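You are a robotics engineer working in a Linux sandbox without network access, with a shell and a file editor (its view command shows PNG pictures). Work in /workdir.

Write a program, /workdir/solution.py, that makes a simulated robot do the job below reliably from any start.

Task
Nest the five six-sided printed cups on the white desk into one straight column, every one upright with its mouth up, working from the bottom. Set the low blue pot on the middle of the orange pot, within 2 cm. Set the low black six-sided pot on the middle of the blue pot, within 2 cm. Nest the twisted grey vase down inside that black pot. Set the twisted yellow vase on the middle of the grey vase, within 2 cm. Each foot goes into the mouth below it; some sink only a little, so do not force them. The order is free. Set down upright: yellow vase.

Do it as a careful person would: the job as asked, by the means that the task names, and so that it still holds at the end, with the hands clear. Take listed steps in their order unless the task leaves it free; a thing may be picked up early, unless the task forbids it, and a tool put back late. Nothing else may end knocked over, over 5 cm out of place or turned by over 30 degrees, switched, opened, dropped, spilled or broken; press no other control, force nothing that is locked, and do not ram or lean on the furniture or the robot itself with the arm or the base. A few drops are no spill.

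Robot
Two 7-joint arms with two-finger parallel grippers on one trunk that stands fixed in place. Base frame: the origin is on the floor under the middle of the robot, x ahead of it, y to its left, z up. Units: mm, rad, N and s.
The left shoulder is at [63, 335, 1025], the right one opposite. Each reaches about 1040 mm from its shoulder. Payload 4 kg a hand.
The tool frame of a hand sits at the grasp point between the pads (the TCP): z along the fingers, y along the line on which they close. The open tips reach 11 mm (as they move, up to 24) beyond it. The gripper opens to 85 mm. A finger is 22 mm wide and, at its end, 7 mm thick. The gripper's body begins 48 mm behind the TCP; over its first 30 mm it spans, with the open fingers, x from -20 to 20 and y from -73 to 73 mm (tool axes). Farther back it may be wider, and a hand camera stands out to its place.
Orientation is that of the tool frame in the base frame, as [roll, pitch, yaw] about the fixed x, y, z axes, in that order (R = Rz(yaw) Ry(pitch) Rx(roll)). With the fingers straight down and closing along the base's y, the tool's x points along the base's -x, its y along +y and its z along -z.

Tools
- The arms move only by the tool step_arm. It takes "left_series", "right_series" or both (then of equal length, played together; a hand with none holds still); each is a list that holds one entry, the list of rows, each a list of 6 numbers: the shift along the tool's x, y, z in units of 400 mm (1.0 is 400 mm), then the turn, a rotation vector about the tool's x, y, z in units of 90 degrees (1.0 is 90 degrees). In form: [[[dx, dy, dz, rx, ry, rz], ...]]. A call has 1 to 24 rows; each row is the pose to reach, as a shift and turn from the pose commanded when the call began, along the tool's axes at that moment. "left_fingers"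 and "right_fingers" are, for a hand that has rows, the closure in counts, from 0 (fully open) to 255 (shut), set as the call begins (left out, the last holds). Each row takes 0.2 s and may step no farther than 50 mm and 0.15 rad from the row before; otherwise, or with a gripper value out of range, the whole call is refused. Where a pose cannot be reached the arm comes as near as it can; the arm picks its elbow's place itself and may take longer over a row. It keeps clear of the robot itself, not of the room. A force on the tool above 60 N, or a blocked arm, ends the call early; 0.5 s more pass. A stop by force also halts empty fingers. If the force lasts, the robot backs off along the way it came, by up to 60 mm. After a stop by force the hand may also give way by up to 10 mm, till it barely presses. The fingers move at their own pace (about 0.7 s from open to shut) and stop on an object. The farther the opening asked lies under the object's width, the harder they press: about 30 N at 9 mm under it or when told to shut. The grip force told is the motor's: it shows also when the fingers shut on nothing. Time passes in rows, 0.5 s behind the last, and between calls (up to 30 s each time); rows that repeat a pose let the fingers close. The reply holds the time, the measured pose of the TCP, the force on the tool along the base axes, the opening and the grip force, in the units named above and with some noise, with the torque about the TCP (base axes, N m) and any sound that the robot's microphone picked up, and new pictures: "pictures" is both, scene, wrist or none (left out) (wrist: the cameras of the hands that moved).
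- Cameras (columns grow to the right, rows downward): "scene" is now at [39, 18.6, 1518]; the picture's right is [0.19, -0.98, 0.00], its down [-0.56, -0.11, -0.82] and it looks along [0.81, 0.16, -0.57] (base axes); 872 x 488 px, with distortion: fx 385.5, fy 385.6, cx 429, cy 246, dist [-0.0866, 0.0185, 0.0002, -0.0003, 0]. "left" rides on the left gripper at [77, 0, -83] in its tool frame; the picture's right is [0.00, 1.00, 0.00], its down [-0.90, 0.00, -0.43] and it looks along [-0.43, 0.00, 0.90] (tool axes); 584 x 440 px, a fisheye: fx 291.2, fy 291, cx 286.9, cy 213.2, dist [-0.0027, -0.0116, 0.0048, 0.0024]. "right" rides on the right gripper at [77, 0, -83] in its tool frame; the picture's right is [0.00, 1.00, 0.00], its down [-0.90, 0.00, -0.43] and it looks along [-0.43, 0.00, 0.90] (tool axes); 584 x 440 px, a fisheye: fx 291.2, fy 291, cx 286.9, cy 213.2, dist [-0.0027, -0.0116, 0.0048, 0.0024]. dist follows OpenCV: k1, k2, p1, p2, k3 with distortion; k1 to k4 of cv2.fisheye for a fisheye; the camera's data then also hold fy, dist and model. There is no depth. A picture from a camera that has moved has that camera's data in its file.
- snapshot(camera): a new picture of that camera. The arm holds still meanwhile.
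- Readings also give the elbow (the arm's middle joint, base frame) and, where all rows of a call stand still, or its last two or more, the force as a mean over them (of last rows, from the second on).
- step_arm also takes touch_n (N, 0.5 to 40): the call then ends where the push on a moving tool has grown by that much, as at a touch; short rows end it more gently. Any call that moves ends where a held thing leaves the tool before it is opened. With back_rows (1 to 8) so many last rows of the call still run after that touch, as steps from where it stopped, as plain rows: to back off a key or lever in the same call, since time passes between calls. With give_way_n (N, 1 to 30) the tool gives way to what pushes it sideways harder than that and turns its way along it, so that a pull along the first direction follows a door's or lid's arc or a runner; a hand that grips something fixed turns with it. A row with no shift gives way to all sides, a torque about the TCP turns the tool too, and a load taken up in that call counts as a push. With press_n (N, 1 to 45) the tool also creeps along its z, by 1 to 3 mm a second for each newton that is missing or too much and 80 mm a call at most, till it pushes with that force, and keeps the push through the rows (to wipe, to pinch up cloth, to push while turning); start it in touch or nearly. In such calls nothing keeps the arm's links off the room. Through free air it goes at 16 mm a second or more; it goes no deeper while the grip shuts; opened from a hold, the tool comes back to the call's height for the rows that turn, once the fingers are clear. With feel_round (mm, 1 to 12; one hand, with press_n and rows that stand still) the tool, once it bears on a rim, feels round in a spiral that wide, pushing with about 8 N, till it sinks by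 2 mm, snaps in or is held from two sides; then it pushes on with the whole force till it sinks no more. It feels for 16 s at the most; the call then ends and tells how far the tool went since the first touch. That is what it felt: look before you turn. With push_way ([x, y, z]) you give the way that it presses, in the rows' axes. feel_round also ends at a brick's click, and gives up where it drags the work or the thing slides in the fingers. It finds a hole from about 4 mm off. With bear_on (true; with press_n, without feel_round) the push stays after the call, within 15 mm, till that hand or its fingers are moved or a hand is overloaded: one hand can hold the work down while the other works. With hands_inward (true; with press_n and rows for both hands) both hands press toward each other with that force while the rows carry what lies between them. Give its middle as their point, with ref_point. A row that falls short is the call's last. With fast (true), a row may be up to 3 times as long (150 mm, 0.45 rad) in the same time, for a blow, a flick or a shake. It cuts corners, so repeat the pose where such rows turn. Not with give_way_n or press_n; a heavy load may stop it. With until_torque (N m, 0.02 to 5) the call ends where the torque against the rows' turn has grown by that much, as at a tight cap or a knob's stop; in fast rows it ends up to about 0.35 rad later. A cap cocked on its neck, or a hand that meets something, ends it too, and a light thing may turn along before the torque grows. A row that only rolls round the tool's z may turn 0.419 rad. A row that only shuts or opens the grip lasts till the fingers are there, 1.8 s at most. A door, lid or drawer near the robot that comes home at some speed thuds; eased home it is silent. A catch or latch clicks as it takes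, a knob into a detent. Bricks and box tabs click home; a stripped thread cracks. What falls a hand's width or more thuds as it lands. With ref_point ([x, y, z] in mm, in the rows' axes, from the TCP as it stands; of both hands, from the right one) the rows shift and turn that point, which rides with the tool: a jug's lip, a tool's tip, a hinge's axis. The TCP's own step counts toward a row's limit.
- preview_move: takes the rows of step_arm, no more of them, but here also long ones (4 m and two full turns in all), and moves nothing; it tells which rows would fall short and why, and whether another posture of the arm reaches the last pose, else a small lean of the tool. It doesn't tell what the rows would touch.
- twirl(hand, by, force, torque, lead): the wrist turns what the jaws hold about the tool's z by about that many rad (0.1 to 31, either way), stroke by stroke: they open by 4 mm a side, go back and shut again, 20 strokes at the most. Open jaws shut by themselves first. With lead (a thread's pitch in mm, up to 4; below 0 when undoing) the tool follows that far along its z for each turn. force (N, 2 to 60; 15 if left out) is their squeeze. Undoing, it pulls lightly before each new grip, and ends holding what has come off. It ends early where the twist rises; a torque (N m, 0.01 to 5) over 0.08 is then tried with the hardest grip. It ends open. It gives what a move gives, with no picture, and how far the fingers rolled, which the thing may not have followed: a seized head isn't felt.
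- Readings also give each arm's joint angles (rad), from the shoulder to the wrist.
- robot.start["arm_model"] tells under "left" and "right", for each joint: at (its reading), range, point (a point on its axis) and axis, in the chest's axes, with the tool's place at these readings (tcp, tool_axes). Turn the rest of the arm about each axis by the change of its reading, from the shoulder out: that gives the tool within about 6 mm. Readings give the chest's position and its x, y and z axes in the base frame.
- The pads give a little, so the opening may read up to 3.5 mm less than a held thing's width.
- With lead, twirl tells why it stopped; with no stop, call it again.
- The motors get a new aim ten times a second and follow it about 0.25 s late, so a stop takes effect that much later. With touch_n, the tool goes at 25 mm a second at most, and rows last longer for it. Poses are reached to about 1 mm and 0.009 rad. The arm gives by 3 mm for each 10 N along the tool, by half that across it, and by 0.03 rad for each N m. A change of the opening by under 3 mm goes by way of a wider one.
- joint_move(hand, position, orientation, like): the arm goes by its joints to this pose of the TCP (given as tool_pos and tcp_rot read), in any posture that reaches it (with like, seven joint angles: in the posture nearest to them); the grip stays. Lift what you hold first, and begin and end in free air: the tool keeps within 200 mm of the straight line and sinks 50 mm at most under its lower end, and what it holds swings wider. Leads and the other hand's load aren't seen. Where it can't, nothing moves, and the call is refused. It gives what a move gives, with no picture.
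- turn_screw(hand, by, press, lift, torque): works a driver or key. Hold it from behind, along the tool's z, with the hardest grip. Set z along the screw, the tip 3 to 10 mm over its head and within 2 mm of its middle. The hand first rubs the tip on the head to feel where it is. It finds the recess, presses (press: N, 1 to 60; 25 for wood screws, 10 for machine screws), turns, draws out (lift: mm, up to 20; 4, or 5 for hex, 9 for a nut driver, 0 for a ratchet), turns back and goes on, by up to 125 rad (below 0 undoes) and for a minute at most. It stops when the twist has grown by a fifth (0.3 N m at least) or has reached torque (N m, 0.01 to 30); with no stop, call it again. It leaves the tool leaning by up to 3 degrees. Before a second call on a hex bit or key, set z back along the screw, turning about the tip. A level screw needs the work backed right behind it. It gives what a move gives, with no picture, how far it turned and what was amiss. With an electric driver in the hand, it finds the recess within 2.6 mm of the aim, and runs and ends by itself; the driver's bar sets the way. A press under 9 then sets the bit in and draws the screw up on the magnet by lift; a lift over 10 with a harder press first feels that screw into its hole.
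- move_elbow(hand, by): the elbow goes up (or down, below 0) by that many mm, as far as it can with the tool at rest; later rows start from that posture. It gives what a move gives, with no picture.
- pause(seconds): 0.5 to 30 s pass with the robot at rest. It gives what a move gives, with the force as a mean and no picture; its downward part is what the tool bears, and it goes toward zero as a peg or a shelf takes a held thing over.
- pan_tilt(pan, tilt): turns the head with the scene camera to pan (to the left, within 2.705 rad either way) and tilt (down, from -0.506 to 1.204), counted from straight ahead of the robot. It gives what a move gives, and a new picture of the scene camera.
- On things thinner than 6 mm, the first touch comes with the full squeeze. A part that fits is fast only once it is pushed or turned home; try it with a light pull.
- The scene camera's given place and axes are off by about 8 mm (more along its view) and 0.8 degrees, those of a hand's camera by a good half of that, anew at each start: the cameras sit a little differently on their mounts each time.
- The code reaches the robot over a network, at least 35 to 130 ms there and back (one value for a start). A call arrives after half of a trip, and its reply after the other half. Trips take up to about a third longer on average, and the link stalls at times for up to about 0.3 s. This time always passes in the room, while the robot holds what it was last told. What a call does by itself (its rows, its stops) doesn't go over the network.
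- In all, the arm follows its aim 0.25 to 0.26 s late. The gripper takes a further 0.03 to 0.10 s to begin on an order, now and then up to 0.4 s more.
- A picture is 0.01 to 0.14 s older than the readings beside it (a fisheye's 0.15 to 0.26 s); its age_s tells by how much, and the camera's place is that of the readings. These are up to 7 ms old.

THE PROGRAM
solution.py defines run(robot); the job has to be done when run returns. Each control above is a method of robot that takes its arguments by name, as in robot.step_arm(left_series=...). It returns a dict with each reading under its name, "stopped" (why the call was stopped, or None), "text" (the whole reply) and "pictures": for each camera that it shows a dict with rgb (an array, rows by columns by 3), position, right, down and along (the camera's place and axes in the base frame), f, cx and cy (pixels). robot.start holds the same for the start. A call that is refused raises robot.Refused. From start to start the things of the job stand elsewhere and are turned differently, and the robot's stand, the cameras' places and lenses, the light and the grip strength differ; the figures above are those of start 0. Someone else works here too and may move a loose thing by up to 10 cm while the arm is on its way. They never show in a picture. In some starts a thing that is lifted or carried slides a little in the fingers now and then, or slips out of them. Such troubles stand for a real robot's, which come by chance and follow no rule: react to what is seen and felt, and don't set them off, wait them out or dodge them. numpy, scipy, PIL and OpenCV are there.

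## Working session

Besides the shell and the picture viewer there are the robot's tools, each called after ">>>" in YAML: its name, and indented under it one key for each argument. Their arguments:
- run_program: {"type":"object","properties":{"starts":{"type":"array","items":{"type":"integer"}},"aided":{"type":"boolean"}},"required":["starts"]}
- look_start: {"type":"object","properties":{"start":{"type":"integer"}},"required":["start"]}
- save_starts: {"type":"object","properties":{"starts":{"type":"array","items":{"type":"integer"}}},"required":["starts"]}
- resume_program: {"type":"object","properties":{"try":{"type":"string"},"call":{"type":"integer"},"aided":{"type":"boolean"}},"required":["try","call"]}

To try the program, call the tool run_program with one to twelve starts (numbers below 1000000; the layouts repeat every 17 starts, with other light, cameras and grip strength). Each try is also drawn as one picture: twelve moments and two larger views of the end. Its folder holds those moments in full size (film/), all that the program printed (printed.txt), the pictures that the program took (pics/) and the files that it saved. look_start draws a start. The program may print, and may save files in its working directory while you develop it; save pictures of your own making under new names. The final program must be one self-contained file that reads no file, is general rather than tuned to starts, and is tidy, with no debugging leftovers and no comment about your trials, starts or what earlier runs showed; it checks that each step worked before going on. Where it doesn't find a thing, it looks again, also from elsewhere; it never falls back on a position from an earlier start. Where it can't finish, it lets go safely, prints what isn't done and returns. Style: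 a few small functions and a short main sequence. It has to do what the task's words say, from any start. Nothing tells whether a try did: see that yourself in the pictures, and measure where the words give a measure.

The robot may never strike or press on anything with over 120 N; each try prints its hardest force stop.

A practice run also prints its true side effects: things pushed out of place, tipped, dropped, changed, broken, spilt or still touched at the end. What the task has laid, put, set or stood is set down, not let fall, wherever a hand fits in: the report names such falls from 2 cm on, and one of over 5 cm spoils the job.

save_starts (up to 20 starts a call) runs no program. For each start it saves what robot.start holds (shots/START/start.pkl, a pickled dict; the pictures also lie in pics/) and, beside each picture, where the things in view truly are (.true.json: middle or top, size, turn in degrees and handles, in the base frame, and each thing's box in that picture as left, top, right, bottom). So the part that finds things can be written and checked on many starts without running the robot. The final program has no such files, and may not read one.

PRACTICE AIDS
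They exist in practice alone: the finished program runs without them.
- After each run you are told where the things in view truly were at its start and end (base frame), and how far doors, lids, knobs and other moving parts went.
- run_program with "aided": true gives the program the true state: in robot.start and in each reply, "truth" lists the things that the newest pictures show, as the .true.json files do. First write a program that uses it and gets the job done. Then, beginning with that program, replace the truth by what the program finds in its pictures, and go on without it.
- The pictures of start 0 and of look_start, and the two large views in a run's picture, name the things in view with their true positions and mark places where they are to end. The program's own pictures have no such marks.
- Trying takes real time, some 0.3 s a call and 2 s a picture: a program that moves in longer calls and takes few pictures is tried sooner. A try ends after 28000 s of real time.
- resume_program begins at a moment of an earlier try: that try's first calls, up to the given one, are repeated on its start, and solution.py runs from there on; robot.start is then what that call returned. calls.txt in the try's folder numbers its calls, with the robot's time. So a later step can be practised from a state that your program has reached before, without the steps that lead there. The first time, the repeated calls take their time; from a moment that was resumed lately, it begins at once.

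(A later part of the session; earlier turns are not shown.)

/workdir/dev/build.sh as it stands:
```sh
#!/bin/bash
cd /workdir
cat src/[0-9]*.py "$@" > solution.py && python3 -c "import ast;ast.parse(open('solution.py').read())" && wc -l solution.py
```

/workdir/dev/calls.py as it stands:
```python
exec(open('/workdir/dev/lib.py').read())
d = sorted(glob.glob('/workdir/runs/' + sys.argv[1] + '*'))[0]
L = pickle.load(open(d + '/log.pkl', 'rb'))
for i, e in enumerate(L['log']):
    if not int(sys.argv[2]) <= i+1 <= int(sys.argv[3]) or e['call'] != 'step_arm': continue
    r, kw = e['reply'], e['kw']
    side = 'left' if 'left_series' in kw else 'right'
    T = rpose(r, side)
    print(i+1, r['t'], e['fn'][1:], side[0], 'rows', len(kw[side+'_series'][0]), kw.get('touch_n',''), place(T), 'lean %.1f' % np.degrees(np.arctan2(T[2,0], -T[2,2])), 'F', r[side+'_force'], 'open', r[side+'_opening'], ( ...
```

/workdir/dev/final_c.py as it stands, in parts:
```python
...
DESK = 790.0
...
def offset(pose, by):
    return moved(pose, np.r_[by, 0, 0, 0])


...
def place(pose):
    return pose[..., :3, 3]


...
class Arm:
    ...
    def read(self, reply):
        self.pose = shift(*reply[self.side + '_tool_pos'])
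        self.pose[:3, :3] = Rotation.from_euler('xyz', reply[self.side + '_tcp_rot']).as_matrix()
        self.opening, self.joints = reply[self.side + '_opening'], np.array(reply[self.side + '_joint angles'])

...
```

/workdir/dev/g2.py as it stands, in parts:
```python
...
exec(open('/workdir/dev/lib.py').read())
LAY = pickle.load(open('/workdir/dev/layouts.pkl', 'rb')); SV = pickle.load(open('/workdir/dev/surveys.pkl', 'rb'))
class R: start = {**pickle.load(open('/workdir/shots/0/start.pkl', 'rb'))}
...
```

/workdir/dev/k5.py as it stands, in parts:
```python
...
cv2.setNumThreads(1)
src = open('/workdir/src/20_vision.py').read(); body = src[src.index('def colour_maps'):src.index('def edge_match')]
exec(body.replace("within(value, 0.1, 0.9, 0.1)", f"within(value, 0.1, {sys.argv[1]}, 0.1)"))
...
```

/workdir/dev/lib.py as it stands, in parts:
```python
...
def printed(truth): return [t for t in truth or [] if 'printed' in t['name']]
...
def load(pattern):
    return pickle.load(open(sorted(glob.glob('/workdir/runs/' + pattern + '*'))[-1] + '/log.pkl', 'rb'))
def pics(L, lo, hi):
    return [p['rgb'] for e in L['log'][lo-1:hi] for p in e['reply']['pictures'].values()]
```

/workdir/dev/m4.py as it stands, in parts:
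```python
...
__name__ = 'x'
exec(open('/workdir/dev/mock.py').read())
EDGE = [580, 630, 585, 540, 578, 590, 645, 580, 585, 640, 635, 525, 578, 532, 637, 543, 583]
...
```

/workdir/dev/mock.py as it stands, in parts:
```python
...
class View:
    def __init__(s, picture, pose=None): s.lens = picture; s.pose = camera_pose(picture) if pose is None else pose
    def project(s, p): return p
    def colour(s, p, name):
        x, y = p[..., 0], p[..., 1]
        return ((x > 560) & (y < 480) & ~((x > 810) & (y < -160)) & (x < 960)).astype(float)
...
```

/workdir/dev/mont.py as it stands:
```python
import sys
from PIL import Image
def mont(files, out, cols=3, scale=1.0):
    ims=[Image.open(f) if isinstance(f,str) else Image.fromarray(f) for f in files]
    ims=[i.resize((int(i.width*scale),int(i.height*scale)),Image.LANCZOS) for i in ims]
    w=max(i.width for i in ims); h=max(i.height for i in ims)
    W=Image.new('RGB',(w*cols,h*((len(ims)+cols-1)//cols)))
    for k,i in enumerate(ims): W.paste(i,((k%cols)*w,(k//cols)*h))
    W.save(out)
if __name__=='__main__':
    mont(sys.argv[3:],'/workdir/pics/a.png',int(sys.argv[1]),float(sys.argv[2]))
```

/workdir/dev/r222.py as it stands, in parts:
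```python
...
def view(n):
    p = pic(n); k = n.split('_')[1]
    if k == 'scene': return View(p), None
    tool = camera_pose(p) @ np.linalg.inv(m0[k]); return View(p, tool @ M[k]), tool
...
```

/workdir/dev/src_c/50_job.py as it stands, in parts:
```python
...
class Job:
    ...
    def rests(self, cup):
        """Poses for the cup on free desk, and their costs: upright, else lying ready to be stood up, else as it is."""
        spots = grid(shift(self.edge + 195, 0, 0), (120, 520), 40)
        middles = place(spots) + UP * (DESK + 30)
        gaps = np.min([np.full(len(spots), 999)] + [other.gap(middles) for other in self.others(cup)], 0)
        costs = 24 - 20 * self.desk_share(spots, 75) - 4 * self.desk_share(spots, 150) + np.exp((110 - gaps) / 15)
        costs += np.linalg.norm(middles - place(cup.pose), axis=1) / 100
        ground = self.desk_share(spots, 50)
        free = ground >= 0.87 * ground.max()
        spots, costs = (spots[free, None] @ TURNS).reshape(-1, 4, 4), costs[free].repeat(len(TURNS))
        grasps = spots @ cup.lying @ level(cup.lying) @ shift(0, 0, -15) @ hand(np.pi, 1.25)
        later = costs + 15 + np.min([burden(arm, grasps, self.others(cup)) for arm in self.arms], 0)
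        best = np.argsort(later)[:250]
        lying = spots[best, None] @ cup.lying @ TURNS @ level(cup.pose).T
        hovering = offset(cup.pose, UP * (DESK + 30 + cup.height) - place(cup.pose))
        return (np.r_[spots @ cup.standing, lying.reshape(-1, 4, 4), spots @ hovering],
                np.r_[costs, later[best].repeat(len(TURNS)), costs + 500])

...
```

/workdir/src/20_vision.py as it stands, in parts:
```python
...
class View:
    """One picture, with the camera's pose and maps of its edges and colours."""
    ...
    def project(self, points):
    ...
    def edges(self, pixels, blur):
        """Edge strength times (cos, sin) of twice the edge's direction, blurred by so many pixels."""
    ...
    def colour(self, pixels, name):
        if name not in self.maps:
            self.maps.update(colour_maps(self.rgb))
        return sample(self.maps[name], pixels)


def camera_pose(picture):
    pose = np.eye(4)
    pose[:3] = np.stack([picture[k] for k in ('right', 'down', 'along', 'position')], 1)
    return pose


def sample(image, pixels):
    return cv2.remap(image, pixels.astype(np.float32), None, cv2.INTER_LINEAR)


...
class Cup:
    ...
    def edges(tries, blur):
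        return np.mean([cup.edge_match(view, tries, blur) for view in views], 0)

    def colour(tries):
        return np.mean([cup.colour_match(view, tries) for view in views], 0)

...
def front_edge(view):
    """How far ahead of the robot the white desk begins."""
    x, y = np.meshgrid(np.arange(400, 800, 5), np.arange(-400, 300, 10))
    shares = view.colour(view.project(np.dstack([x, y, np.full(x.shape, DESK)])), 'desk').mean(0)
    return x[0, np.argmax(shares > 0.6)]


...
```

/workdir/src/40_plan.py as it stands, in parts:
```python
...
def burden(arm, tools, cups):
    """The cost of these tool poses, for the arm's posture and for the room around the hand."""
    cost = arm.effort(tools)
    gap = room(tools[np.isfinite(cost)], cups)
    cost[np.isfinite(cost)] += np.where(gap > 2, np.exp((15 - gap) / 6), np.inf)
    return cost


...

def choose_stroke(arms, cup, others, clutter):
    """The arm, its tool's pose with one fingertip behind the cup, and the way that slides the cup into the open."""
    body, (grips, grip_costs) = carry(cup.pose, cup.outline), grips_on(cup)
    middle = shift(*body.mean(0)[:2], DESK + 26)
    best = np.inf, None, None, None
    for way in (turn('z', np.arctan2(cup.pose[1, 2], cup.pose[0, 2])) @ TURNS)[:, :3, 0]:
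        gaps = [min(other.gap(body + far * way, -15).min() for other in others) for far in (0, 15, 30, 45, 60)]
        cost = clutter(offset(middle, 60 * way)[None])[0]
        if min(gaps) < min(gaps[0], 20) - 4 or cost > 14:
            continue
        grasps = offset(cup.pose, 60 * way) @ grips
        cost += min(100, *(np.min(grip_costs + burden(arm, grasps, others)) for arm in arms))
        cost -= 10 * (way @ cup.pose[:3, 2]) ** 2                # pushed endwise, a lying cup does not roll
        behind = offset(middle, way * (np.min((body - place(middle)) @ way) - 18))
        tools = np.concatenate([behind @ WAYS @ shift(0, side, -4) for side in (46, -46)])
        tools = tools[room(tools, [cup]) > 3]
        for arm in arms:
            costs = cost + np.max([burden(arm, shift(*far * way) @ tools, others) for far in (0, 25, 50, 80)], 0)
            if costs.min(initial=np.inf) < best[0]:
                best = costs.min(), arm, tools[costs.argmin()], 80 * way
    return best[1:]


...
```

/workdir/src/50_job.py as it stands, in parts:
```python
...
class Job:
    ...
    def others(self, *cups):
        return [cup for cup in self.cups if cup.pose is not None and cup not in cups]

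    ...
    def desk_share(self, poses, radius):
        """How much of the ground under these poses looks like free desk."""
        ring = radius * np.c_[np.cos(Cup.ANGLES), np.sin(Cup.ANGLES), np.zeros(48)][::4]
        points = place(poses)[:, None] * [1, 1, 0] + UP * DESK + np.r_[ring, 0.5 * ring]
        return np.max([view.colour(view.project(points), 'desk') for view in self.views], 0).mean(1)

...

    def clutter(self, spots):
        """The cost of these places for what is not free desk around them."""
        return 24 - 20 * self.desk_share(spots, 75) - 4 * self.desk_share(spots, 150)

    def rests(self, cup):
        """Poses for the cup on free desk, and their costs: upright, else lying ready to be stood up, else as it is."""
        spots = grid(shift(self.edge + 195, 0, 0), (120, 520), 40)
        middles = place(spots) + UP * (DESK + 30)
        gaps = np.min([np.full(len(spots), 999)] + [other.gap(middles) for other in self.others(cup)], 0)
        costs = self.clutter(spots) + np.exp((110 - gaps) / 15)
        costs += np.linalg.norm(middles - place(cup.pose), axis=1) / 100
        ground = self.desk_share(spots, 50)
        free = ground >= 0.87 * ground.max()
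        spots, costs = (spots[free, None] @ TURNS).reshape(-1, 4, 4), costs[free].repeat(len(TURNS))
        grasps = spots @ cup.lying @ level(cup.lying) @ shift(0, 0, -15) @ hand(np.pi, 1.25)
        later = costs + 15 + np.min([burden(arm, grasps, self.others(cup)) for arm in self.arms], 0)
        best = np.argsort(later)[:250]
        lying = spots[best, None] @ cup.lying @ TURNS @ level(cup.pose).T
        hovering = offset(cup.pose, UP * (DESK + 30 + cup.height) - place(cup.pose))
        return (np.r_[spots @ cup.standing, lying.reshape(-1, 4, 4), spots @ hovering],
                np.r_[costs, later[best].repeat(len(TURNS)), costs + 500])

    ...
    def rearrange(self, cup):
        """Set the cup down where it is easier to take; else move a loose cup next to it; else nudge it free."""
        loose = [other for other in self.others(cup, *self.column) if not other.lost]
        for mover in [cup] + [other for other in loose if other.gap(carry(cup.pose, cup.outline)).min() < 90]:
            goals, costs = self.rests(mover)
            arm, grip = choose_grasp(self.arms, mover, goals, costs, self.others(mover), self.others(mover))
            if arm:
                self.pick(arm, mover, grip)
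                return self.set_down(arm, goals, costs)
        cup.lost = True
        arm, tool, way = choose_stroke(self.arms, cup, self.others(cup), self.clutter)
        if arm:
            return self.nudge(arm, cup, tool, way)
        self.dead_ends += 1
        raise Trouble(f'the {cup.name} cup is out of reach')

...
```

View /workdir/runs/043_start604/film.png

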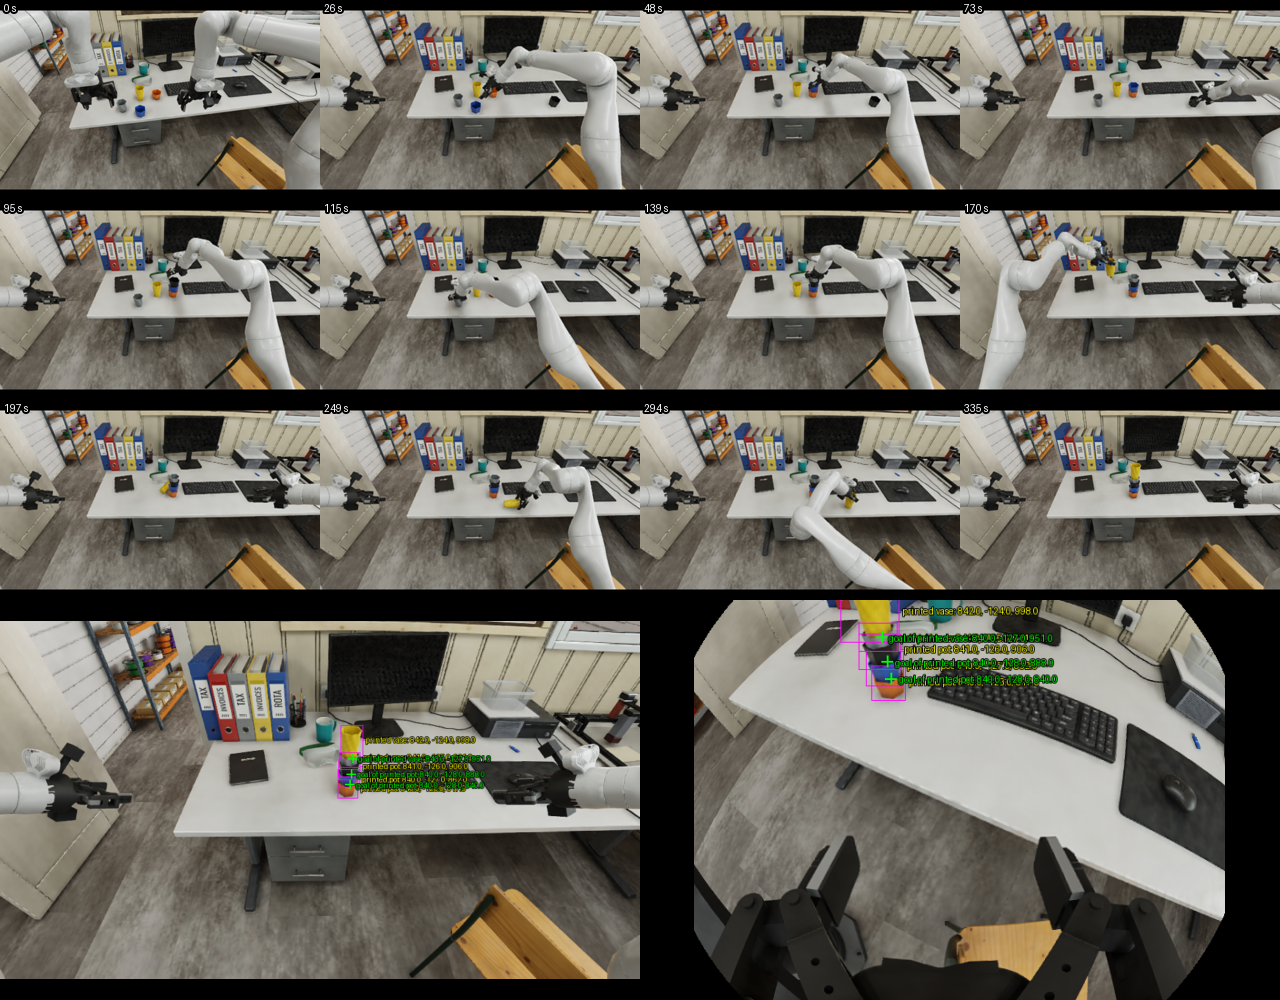

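```bash
cd /workdir && cat > dev/k7.py <<'E'
exec(open('/workdir/dev/lib.py').read())
L = load(sys.argv[1]); last = None
for i, e in enumerate(L['log']):
    T = printed(e['reply'].get('truth')) if e['reply']['pictures'] else []
    low = [t for t in T if abs(t['centre'][2] - 817) < 1.5 and t['tilt'] < 3]
    if int(sys.argv[2]) <= i + 1 <= int(sys.argv[3]) and T: print(i + 1, e['reply']['t'], e['fn'][1:], [(np.round(t['centre']).astype(int).tolist(), t['tilt']) for t in T])
E
python3 dev/k7.py 043 1 30; python3 dev/calls.py 043 7 24
```

```text
1 181.3 ['survey', 'g'] [([850, -124, 862], 1), ([849, -124, 817], 0), ([850, -123, 906], 1), ([850, -123, 921], 1), ([906, -77, 818], 86)]
8 197.2 ['play', 'move'] r rows 19  [ 498.8 -451.1 1098.8] lean 52.0 F [0.1, 0.6, 0.1] open 85.1 
9 202.1 ['play', 'move'] l rows 21  [850.4   4.  928.7] lean 58.1 F [-0.7, -0.9, 0.0] open 85.0 
11 205.3 ['play', 'move'] l rows 11  [879.  -53.7 872.2] lean 59.9 F [-1.2, -0.9, -2.1] open 85.0 
13 209.2 ['play', '<genexpr>'] l rows 14 4 [881.4 -54.2 813.7] lean 60.9 F [-0.3, 0.2, 3.2] open 85.0 
15 211.4 ['play', 'fingers'] l rows 3  [881.7 -53.9 815.2] lean 61.2 F [-1.3, 0.3, 5.0] open 50.2 
16 212.7 ['play', 'move'] l rows 4  [880.7 -54.9 850.5] lean 60.9 F [-0.2, -0.6, -0.6] open 50.2 
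18 218.0 ['play', 'move'] l rows 18  [ 727.3 -188.4  865.7] lean 59.9 F [-0.8, -0.6, -0.3] open 49.2 
19 222.4 ['play', '<genexpr>'] l rows 24 3 [ 727.3 -189.1  815.9] lean 60.2 F [-0.4, -0.8, 0.3] open 49.2 stopped in row 19 (left hand): the force on the tool changed
20 224.0 ['play', 'fingers'] l rows 3  [ 727.4 -189.1  816. ] lean 60.2 F [-0.4, 0.3, 0.2] open 85.3 
21 225.6 ['play', 'move'] l rows 5  [ 726.7 -189.1  865.4] lean 60.2 F [0.0, -0.2, 0.0] open 85.3 
23 231.7 ['play', 'move'] l rows 24  [ 520.2  391.3 1089.3] lean 52.3 F [-0.4, 0.4, 0.1] open 84.9 
24 233.1 ['play', 'move'] l rows 4  [ 499.8  449.2 1099.9] lean 51.8 F [-0.3, 0.0, 0.4] open 85.2 Traceback (most recent call last):
  File "/workdir/dev/k7.py", line 6, in <module>
    if int(sys.argv[2]) <= i + 1 <= int(sys.argv[3]) and T: print(i + 1, e['reply']['t'], e['fn'][1:], [(np.round(t['centre']).astype(int).tolist(), t['tilt']) for t in T])
                                                                         ~~~~~~~~~~^^^^^
KeyError: 't'
```

```bash
cd /workdir && sed -i "s/e\['reply'\]\['t'\], //" dev/k7.py && python3 dev/k7.py 043 1 30 && python3 - <<'E'
exec(open('/workdir/dev/lib.py').read())
L = load('043'); mont([p for i in (10, 12, 14, 17) for p in pics(L, i, i)], '/workdir/pics/a.png', 2)
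E
```

```text
1 ['survey', 'g'] [([850, -124, 862], 1), ([849, -124, 817], 0), ([850, -123, 906], 1), ([850, -123, 921], 1), ([906, -77, 818], 86)]
2 ['look', 'survey'] [([850, -124, 862], 1), ([849, -124, 817], 0), ([850, -123, 906], 1), ([850, -123, 921], 1), ([906, -77, 818], 86)]
3 ['look', 'survey'] [([850, -124, 862], 1), ([849, -124, 817], 0), ([850, -123, 906], 1), ([850, -123, 921], 1), ([906, -77, 818], 86)]
5 ['look', 'close_views'] [([850, -124, 862], 1), ([849, -124, 817], 0), ([850, -123, 906], 1), ([850, -123, 921], 1), ([906, -77, 818], 86)]
7 ['look', 'close_views'] [([850, -124, 862], 1), ([849, -124, 817], 0), ([850, -123, 906], 1), ([850, -123, 921], 1), ([906, -77, 818], 86)]
10 ['look', 'check'] [([850, -124, 862], 1), ([849, -124, 817], 0), ([850, -123, 906], 1), ([850, -123, 921], 1), ([906, -77, 818], 86)]
12 ['look', 'check'] [([850, -124, 862], 1), ([849, -124, 817], 0), ([850, -123, 906], 1), ([850, -123, 921], 1), ([906, -77, 818], 86)]
14 ['look', 'check'] [([850, -124, 862], 1), ([849, -124, 817], 0), ([850, -123, 906], 1), ([850, -123, 921], 1), ([906, -77, 818], 86)]
17 ['look', 'see_held'] [([843, -127, 862], 1), ([842, -127, 817], 0), ([843, -126, 906], 1), ([843, -126, 921], 1), ([902, -103, 853], 86)]
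22 ['look', 'release'] [([840, -127, 862], 1), ([840, -128, 817], 0), ([841, -127, 907], 1), ([841, -127, 921], 1), ([729, -243, 818], 86)]
25 ['survey', 'g'] [([840, -127, 862], 1), ([840, -128, 817], 0), ([841, -127, 907], 1), ([841, -127, 921], 1), ([729, -243, 818], 86)]
26 ['look', 'survey'] [([840, -127, 862], 1), ([840, -128, 817], 0), ([841, -127, 907], 1), ([841, -127, 921], 1), ([729, -243, 818], 86)]
27 ['look', 'survey'] [([840, -127, 862], 1), ([840, -128, 817], 0), ([841, -127, 907], 1), ([841, -127, 921], 1), ([729, -243, 818], 86)]
29 ['look', 'check'] [([840, -127, 862], 1), ([840, -128, 817], 0), ([841, -127, 907], 1), ([841, -127, 921], 1), ([729, -243, 818], 86)]
```

View /workdir/pics/a.png

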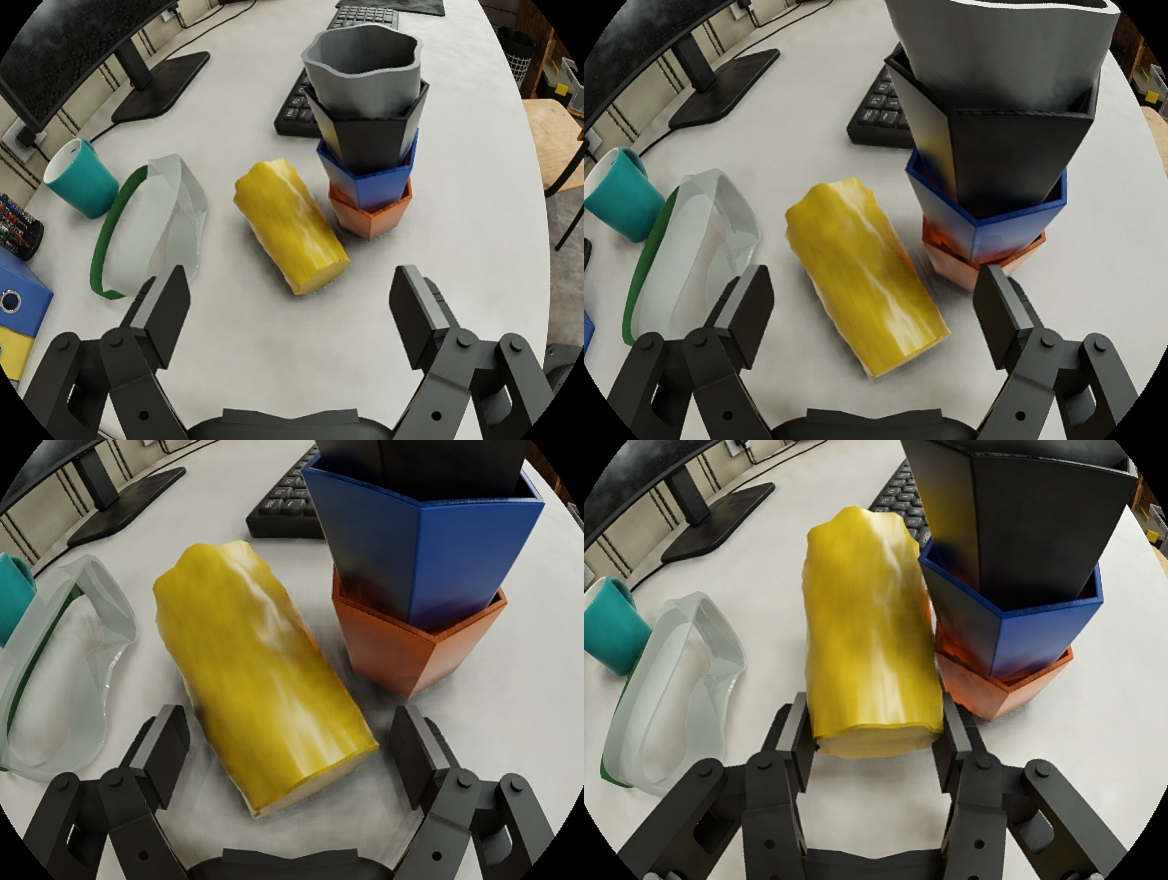

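```bash
cd /workdir && dev/build.sh dev/x7.py dev/proxy.py
```

```text
1070 solution.py
```

>>> run_program:
  starts: [531,532,533,534,535,536]
  aided: true

```text
start 531: the program ran to its end; ended at 798 s after 365 calls; force stops 0; side effects: laser goggles was pushed out of place; g printed pot was pushed out of place; picture: runs/044_start531/film.png
truly, at the start (base frame, mm): printed pot middle [715.0, -10.0, 817.0], turned 169.0 degrees; printed pot middle [703.0, -113.0, 817.0], turned 80.0 degrees; printed pot middle [698.0, -285.0, 817.0], turned 35.0 degrees; printed vase middle [683.0, 328.0, 829.0], turned -69.0 degrees; printed vase middle [864.0, -103.0, 843.0], turned 80.0 degrees
truly, at the end (base frame, mm): printed pot middle [812.0, 66.0, 862.0], turned 137.0 degrees; printed pot middle [812.0, 65.0, 817.0], turned 62.0 degrees; printed pot middle [813.0, 67.0, 906.0], turned 122.0 degrees; printed vase middle [813.0, 67.0, 921.0], turned -43.0 degrees; printed vase middle [814.0, 69.0, 998.0], turned 115.0 degrees
the black cup has moved
nudge grey
nudge grey
nudge grey
nudge grey
the grey cup is not where it was
the left arm stopped: stopped in row 1 (left hand): the held thing left the tool; the commanded pose is now the measured one
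the left arm stopped: stopped in row 13 (left hand): the held thing left the tool; the commanded pose is now the measured one

start 532: the program ran to its end; ended at 300 s after 151 calls; force stops 0; side effects: none; picture: runs/044_start532/film.png
truly, at the start (base frame, mm): printed pot middle [670.0, 228.0, 817.0], turned 41.0 degrees; printed pot middle [648.0, 5.0, 817.0], turned 154.0 degrees; printed pot middle [652.0, -413.0, 817.0], turned -147.0 degrees; printed vase middle [674.0, 398.0, 829.0], turned 103.0 degrees; printed vase middle [834.0, -4.0, 843.0], turned 50.0 degrees
truly, at the end (base frame, mm): printed pot middle [697.0, 4.0, 862.0], turned 24.0 degrees; printed pot middle [697.0, 4.0, 817.0], turned 159.0 degrees; printed pot middle [698.0, 4.0, 906.0], turned -111.0 degrees; printed vase middle [699.0, 4.0, 921.0], turned -124.0 degrees; printed vase middle [699.0, 3.0, 998.0], turned 48.0 degrees

start 533: the program ran to its end; ended at 563 s after 249 calls; force stops 0; side effects: g printed pot was pushed out of place; picture: runs/044_start533/film.png
truly, at the start (base frame, mm): printed pot middle [701.0, 135.0, 817.0], turned 79.0 degrees; printed pot middle [890.0, -13.0, 817.0], turned -77.0 degrees; printed pot middle [714.0, -262.0, 817.0], turned -140.0 degrees; printed vase middle [783.0, 277.0, 829.0], turned 35.0 degrees; printed vase middle [846.0, 105.0, 843.0], turned 52.0 degrees
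truly, at the end (base frame, mm): printed pot middle [734.0, -63.0, 862.0], turned 106.0 degrees; printed pot middle [734.0, -62.0, 817.0], turned -149.0 degrees; printed pot middle [735.0, -63.0, 906.0], turned -119.0 degrees; printed vase middle [735.0, -63.0, 921.0], turned 17.0 degrees; printed vase middle [735.0, -63.0, 998.0], turned 39.0 degrees
nudge blue
nudge blue
the hand touched something on its way down to the blue cup
the hand touched something on its way down to the blue cup

start 534: the program ran to its end; ended at 383 s after 191 calls; force stops 0; side effects: g printed pot was pushed out of place; picture: runs/044_start534/film.png
truly, at the start (base frame, mm): printed pot middle [644.0, 29.0, 817.0], turned 12.0 degrees; printed pot middle [818.0, -24.0, 817.0], turned 45.0 degrees; printed pot middle [648.0, -313.0, 817.0], turned 176.0 degrees; printed vase middle [746.0, 298.0, 829.0], turned -176.0 degrees; printed vase middle [776.0, 152.0, 843.0], turned 10.0 degrees
truly, at the end (base frame, mm): printed pot middle [780.0, -102.0, 862.0], turned -15.0 degrees; printed pot middle [780.0, -102.0, 817.0], turned 30.0 degrees; printed pot middle [780.0, -101.0, 906.0], turned 120.0 degrees; printed vase middle [780.0, -101.0, 921.0], turned -165.0 degrees; printed vase middle [780.0, -100.0, 996.0], turned -34.0 degrees
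nudge black
the yellow cup has moved
the yellow cup has moved

start 535: the program ran to its end; ended at 610 s after 300 calls; force stops 0; side effects: g printed pot was pushed out of place; picture: runs/044_start535/film.png
truly, at the start (base frame, mm): printed pot middle [798.0, -82.0, 817.0], turned -33.0 degrees; printed pot middle [661.0, -198.0, 817.0], turned -83.0 degrees; printed pot middle [633.0, -319.0, 817.0], turned -94.0 degrees; printed vase middle [774.0, 246.0, 829.0], turned 65.0 degrees; printed vase middle [848.0, 130.0, 843.0], turned -179.0 degrees
truly, at the end (base frame, mm): printed pot middle [722.0, -216.0, 862.0], turned -107.0 degrees; printed pot middle [722.0, -216.0, 817.0], turned 148.0 degrees; printed pot middle [723.0, -215.0, 906.0], turned 178.0 degrees; printed vase middle [724.0, -214.0, 921.0], turned 73.0 degrees; printed vase middle [724.0, -213.0, 997.0], turned -128.0 degrees
the blue cup does not go into the orange one
the right arm stopped: stopped in row 6 (right hand): the held thing left the tool; the commanded pose is now the measured one
the left arm stopped: stopped in row 11 (left hand): the held thing left the tool; the commanded pose is now the measured one
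the left arm stopped: stopped in row 18 (left hand): the held thing left the tool; the commanded pose is now the measured one
the left arm stopped: stopped in row 22 (left hand): the held thing left the tool; the commanded pose is now the measured one

start 536: the program ran to its end; ended at 299 s after 160 calls; force stops 0; side effects: g printed vase tipped; g printed pot was pushed out of place; picture: runs/044_start536/film.png
truly, at the start (base frame, mm): printed pot middle [695.0, 5.0, 817.0], turned 120.0 degrees; printed pot middle [847.0, -125.0, 817.0], turned -18.0 degrees; printed pot middle [742.0, -549.0, 817.0], turned -160.0 degrees; printed vase middle [751.0, 123.0, 829.0], turned -16.0 degrees; printed vase middle [853.0, -4.0, 843.0], turned -144.0 degrees
truly, at the end (base frame, mm): printed pot middle [746.0, -359.0, 862.0], turned 106.0 degrees; printed pot middle [745.0, -359.0, 817.0], turned -59.0 degrees; printed pot middle [746.0, -359.0, 906.0], turned -149.0 degrees; printed vase middle [746.0, -359.0, 921.0], turned -12.0 degrees; printed vase middle [808.0, -379.0, 818.0], turned -179.0 degrees
the black cup has moved
the yellow cup is out of reach
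the yellow cup is out of reach
the yellow cup is out of reach
not done: the yellow cup is not in the column
```

```bash
cd /workdir && cp dev/final_c.py solution.py && python3 dev/ev.py 044 LAY,NUDGE,trouble | cut -c1-200; python3 dev/ev.py 044_start531 spot,NUDGE | grep -E "hunt|NUDGE|release" | cut -c1-150
```

```text
== /workdir/runs/044_start531 365 calls
22 55.3 LAY grey [856. 119. 817.] 144 base [815.  65. 817.]
67 140.6 trouble the black cup has moved
108 220.7 NUDGE grey left [816. 164. 819.] [80. -8.  0.] axis -0.9 lean 35 head -40
127 265.9 NUDGE grey left [869. 180. 819.] [ 67. -43.   0.] axis -1.0 lean 45 head -40
146 313.0 NUDGE grey left [902. 161. 818.] [ 69. -40.   0.] axis -1.0 lean 65 head -40
161 354.3 NUDGE grey left [917. 159. 818.] [ 67. -43.   0.] axis -1.0 lean 55 head -30
207 456.7 trouble the grey cup is not where it was
208 458.2 trouble the left arm stopped: stopped in row 1 (left hand): the held thing left the tool; the commanded pose is now the measured one
249 551.4 trouble the left arm stopped: stopped in row 13 (left hand): the held thing left the tool; the commanded pose is now the measured one
== /workdir/runs/044_start532 151 calls
25 70.5 LAY grey [ 718. -141.  818.] -82 base [ 649. -138.  817.]
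29 76.9 trouble the orange cup has moved
== /workdir/runs/044_start533 249 calls
25 79.2 LAY blue [ 772. -124.  822.] -149 base [730. -64. 823.]
71 173.2 NUDGE blue right [ 741. -163.  820.] [80.  3.  0.] axis -0.9 lean 25 head 40
86 216.8 NUDGE blue right [ 774. -191.  820.] [60. 53.  0.] axis -1.0 lean 25 head 10
106 268.1 trouble the hand touched something on its way down to the blue cup
115 289.2 trouble the hand touched something on its way down to the blue cup
== /workdir/runs/044_start534 191 calls
23 55.9 LAY black [ 709. -120.  823.] -79 base [ 780. -104.  823.]
73 147.9 NUDGE black right [ 761. -208.  820.] [-53.  60.   0.] axis -0.9 lean 25 head 20
158 322.1 trouble the yellow cup has moved
164 335.0 trouble the yellow cup has moved
== /workdir/runs/044_start535 300 calls
23 59.1 LAY black [ 700. -367.  823.] -11 base [ 688. -439.  823.]
33 75.4 trouble the right arm stopped: stopped in row 8 (right hand): the held thing left the tool; the commanded pose is now the measured one
66 142.5 trouble the blue cup does not go into the orange one
113 232.4 trouble the right arm stopped: stopped in row 6 (right hand): the held thing left the tool; the commanded pose is now the measured one
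157 310.5 trouble the left arm stopped: stopped in row 11 (left hand): the held thing left the tool; the commanded pose is now the measured one
210 423.0 trouble the left arm stopped: stopped in row 18 (left hand): the held thing left the tool; the commanded pose is now the measured one
267 546.6 trouble the left arm stopped: stopped in row 22 (left hand): the held thing left the tool; the commanded pose is now the measured one
== /workdir/runs/044_start536 160 calls
22 55.9 LAY yellow [ 808. -379.  819.] 71 base [ 745. -355.  819.]
67 138.8 trouble the black cup has moved
132 253.8 trouble the yellow cup is out of reach
145 276.8 trouble the yellow cup is out of reach
157 297.5 trouble the yellow cup is out of reach
21 50.4 release grey s0.86 d[ 0.2 -0.6  0.4] tilt84.4 err [-0.5  1.2 -0.7] tt84
36 80.3 release orange s0.88 d[-2.2 -0.   1.6] tilt0.7 err [-0.9 -0.2  0.5] tt0
59 125.0 release blue s0.83 d[-0.2  0.7 -0.3] tilt0.3 err [-0.8  0.4  0.1] tt1
90 182.9 release black s0.78 d[ 0.5  0.8 -0.5] tilt0.3 err [-0.1  0.7 -0.4] tt1
107 214.4 hunt grey s0.76 d[ 0.   0.8 -6.3] tilt84.1 err [-0.6  1.8  1.7] tt84
108 220.7 NUDGE grey left [816. 164. 819.] [80. -8.  0.] axis -0.9 lean 35 head -40
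126 258.6 hunt grey s0.75 d[-20.   -4.9  -6.3] tilt84.5 err [-0.7  1.9  3. ] tt84
127 265.9 NUDGE grey left [869. 180. 819.] [ 67. -43.   0.] axis -1.0 lean 45 head -40
145 304.6 hunt grey s0.64 d[-13.8  11.   -6.3] tilt84.9 err [-1.3  0.4  3.2] tt84
146 313.0 NUDGE grey left [902. 161. 818.] [ 69. -40.   0.] axis -1.0 lean 65 head -40
160 346.9 hunt grey s0.74 d[-26.7  21.2  -8.9] tilt84.7 err [-0.5  1.1  0.5] tt84
161 354.3 NUDGE grey left [917. 159. 818.] [ 67. -43.   0.] axis -1.0 lean 55 head -30
175 388.8 hunt grey s0.78 d[-16.8   9.3 -10.2] tilt84.4 err [ 0.6  1.1 -1. ] tt84
190 425.9 release grey s0.93 d[ 0.5 -0.  -0.1] tilt0.4 err [ 0.1 -0.5  1.2] tt0
218 476.5 hunt grey s0.77 d[-20.1 -72.3  -6.3] tilt83.9 err [0.1 0.4 1.6] tt84
234 510.4 release grey s0.85 d[ 0.2  0.2 -0.7] tilt0.9 err [-0.6  0.5 -0.6] tt0
266 577.7 hunt grey s0.64 d[ 59.9 -12.9  -6.3] tilt82.9 err [0.3 1.4 0.8] tt84
281 612.7 release grey s0.65 d[-15.   17.8  -6.5] tilt85.2 err [-1.1  1.2 -1.6] tt84
303 657.3 release grey s0.86 d[ 1.2  0.1 -0.7] tilt0.4 err [ 0.4  0.8 -0.4] tt0
332 717.3 release grey s0.83 d[-0.9 -1.2 -0.4] tilt1.8 err [-0.6  0.6 -0. ] tt2
356 777.4 release yellow s0.87 d[ 0.2  0.5 -0.5] tilt0.3 err [-0.2  0.3  0.2] tt0
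```

View /workdir/runs/044_start531/film.png

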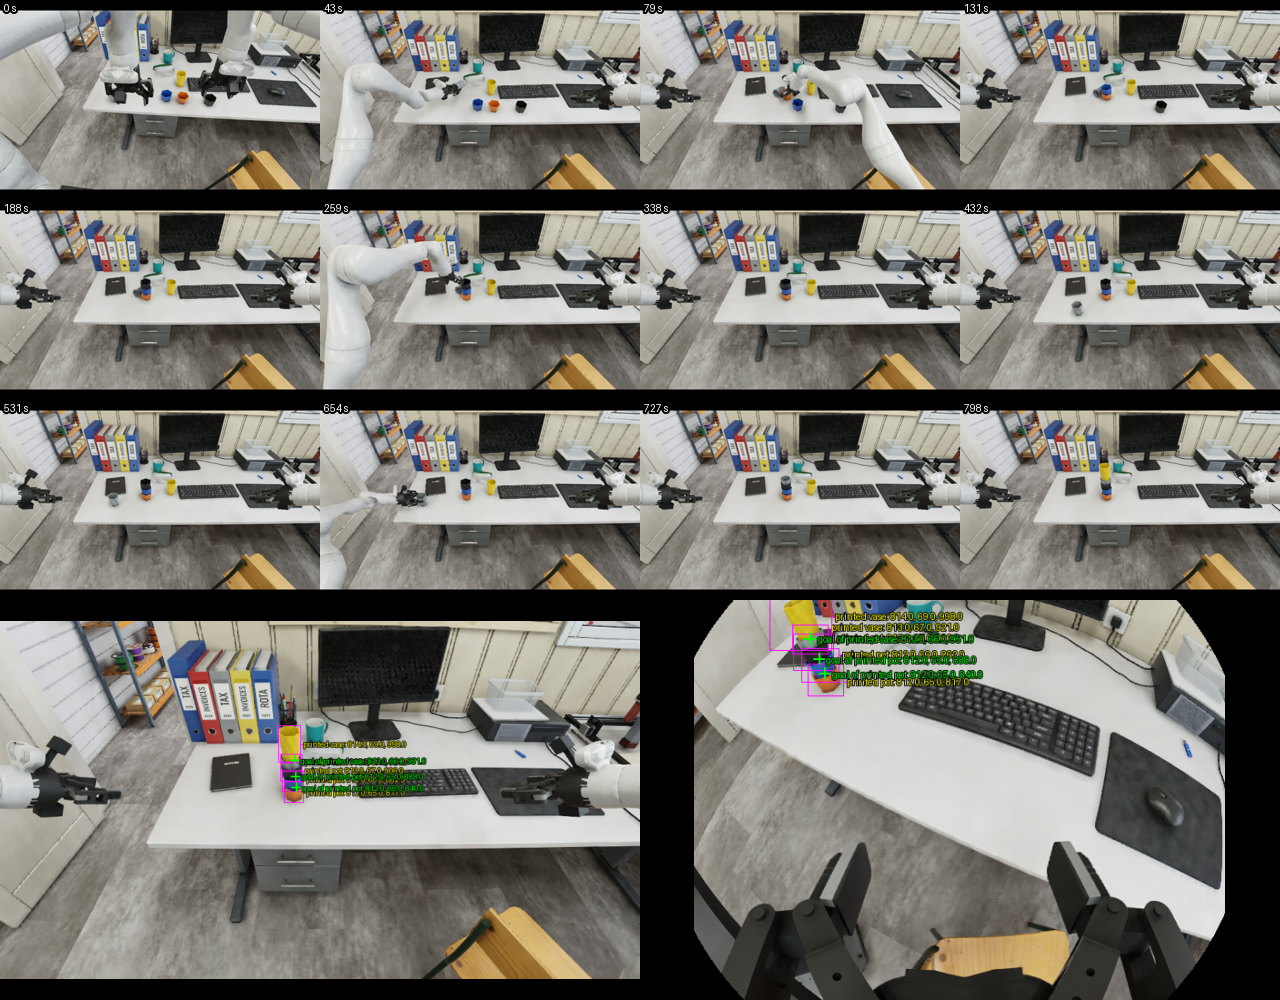

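```bash
cd /workdir && cat > dev/k8.py <<'E'
exec(open('/workdir/dev/lib.py').read())
SV = pickle.load(open('/workdir/dev/surveys.pkl', 'rb')); out = []
for i in (0, 4, 9, 12):
    V = [View(*v) for v in SV[i]]; edge = front_edge(V[0])
    x, y = np.meshgrid(np.arange(edge + 560, edge - 40, -3), np.arange(560, -640, -3), indexing='ij'); P = np.dstack([x, y, np.full(x.shape, DESK)])
    top = sample(V[0].rgb, V[0].project(P))
    d = np.max([v.colour(v.project(P), 'desk') for v in V], 0)
    g = np.min([1 - (1 - v.colour(v.project(P), 'grey')) for v in V], 0)
    def rough(v):
        v.edges(np.zeros((1, 1, 2)), 1); e = cv2.dilate(np.hypot(*v.maps['edges'].transpose(2, 0, 1)), np.ones((7, 7)))
        return sample(e, 2 * v.project(P) + 0.5)
    s = np.max([v.colour(v.project(P), 'desk') * (rough(v) < 0.3) for v in V], 0)
    row = np.hstack([top] + [np.dstack([255 * m] * 3) for m in (d, s)]).astype('uint8')
    for k in (75, 315): row[(560 - k) // 3] = (255, 0, 0)
    out.append(row)
cv2.imwrite('/workdir/pics/a.png', np.vstack(out)[..., ::-1])
E
python3 dev/k8.py
```

```text
(no output)
```

View /workdir/pics/a.png

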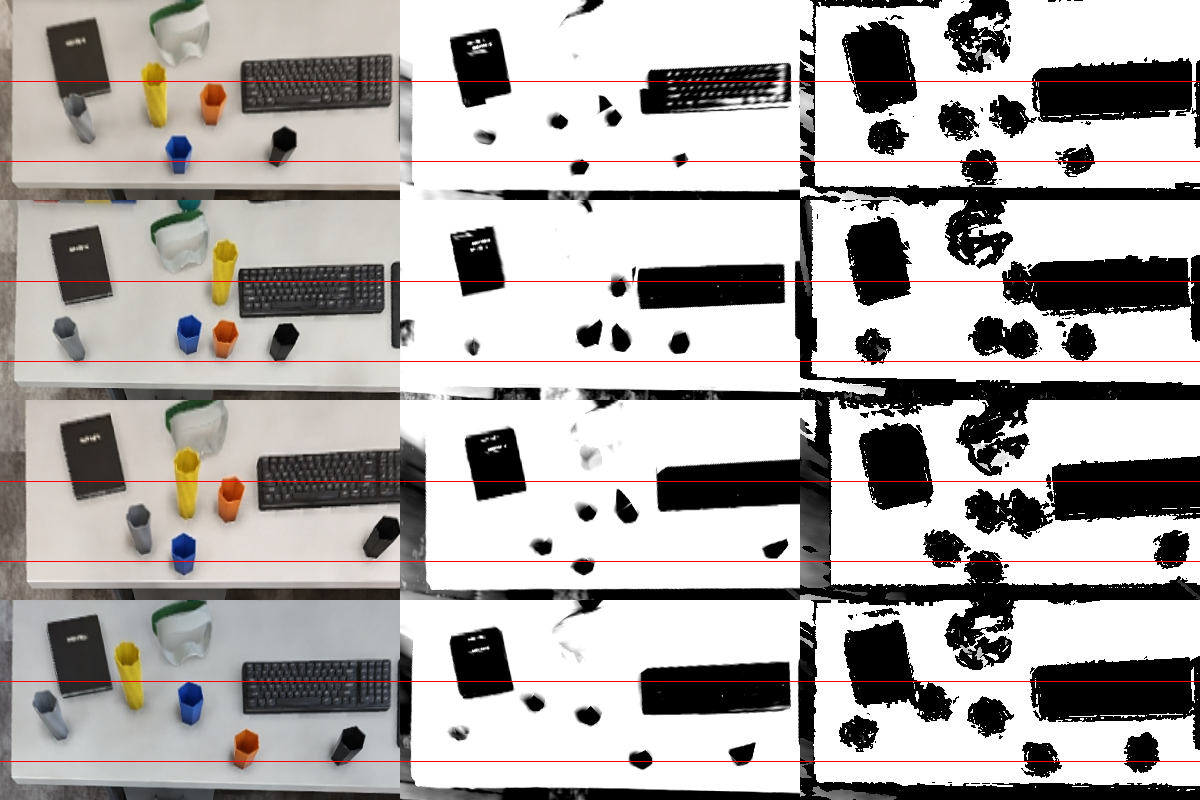

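```bash
cd /workdir && python3 - <<'E'
from dev.sub import sub
sub('src/20_vision.py',
('''        return sample(self.maps[name], pixels)

''','''        return sample(self.maps[name], pixels)

    def bare(self, points):
        """How much these points look like bare desk: white, and without edges."""
        pixels = self.project(points)
        return self.colour(pixels, 'desk') * (np.linalg.norm(self.edges(pixels, 1.5), axis=-1) < 0.12)

'''))
sub('src/40_plan.py',
('def choose_stroke(arms, cup, others, clutter):', 'def choose_stroke(arms, cup, others, desk_share):'),
('''        cost = clutter(offset(middle, 60 * way)[None])[0]
        if min(gaps) < min(gaps[0], 20) - 4 or cost > 14:
            continue
        grasps = offset(cup.pose, 60 * way) @ grips
        cost += min(100, *(np.min(grip_costs + burden(arm, grasps, others)) for arm in arms))
        cost -= 10 * (way @ cup.pose[:3, 2]) ** 2                # pushed endwise, a lying cup does not roll
        behind = offset(middle, way * (np.min((body - place(middle)) @ way) - 18))
''','''        along = (body - place(middle)) @ way
        bare = desk_share(offset(middle, way * (along.max() + 40))[None], 30)[0]
        if min(gaps) < min(gaps[0], 20) - 4 or bare < 0.7:
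            continue
        grasps = offset(cup.pose, 60 * way) @ grips
        cost = min(100, *(np.min(grip_costs + burden(arm, grasps, others)) for arm in arms)) - 20 * bare
        cost -= 10 * (way @ cup.pose[:3, 2]) ** 2                # pushed endwise, a lying cup does not roll
        behind = offset(middle, way * (along.min() - 18))
'''))
sub('src/50_job.py',
('''    def clutter(self, spots):
        """The cost of these places for what is not free desk around them."""
        return 24 - 20 * self.desk_share(spots, 75) - 4 * self.desk_share(spots, 150)

''', ''),
("costs = self.clutter(spots) + np.exp((110 - gaps) / 15)", "costs = 24 - 20 * self.desk_share(spots, 75) - 4 * self.desk_share(spots, 150) + np.exp((110 - gaps) / 15)"),
("self.others(cup), self.clutter)", "self.others(cup), self.desk_share)"),
("np.max([view.colour(view.project(points), 'desk') for view in self.views], 0).mean(1)", "np.max([view.bare(points) for view in self.views], 0).mean(1)"))
sub('dev/mock.py', ("    def project(s, p): return p\n", "    def project(s, p): return p\n    def bare(s, p): return s.colour(p, 'desk')\n"))
E
cat > dev/k9.py <<'E'
exec(open('/workdir/dev/lib.py').read())
S = pickle.load(open('/workdir/dev/firsts.pkl', 'rb')); res = []; ims = []
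for run, vs, T in S:
    V = [View(*v) for v in vs]; edge = front_edge(V[0])
    x, y = np.meshgrid(np.arange(edge + 560, edge - 40, -3), np.arange(560, -640, -3), indexing='ij'); P = np.dstack([x, y, np.full(x.shape, DESK)])
    d = np.max([v.colour(v.project(P), 'desk') for v in V], 0); s = np.max([v.bare(P) for v in V], 0)
    res.append(s[82:162].sum() / d[82:162].sum()); ims.append(np.dstack([255 * s] * 3).astype('uint8'))
print(np.percentile(res, [0, 5, 50, 100])); o = np.argsort(res)
mont([ims[i] for i in [*o[:3], *o[40:43], *o[-3:]]], '/workdir/pics/a.png', 3)
E
python3 dev/k9.py; timeout 200 python3 dev/g3.py 204 0; timeout 200 python3 dev/g2.py 204 20
```

```text
[0.66 0.66 0.72 0.78]
ok 203 of 204 steps [  0 155  46   1   1] poor spots 0
52 lay1 yellow [831. -99.] h18 gap24 0s the yellow cup is out of reach
```

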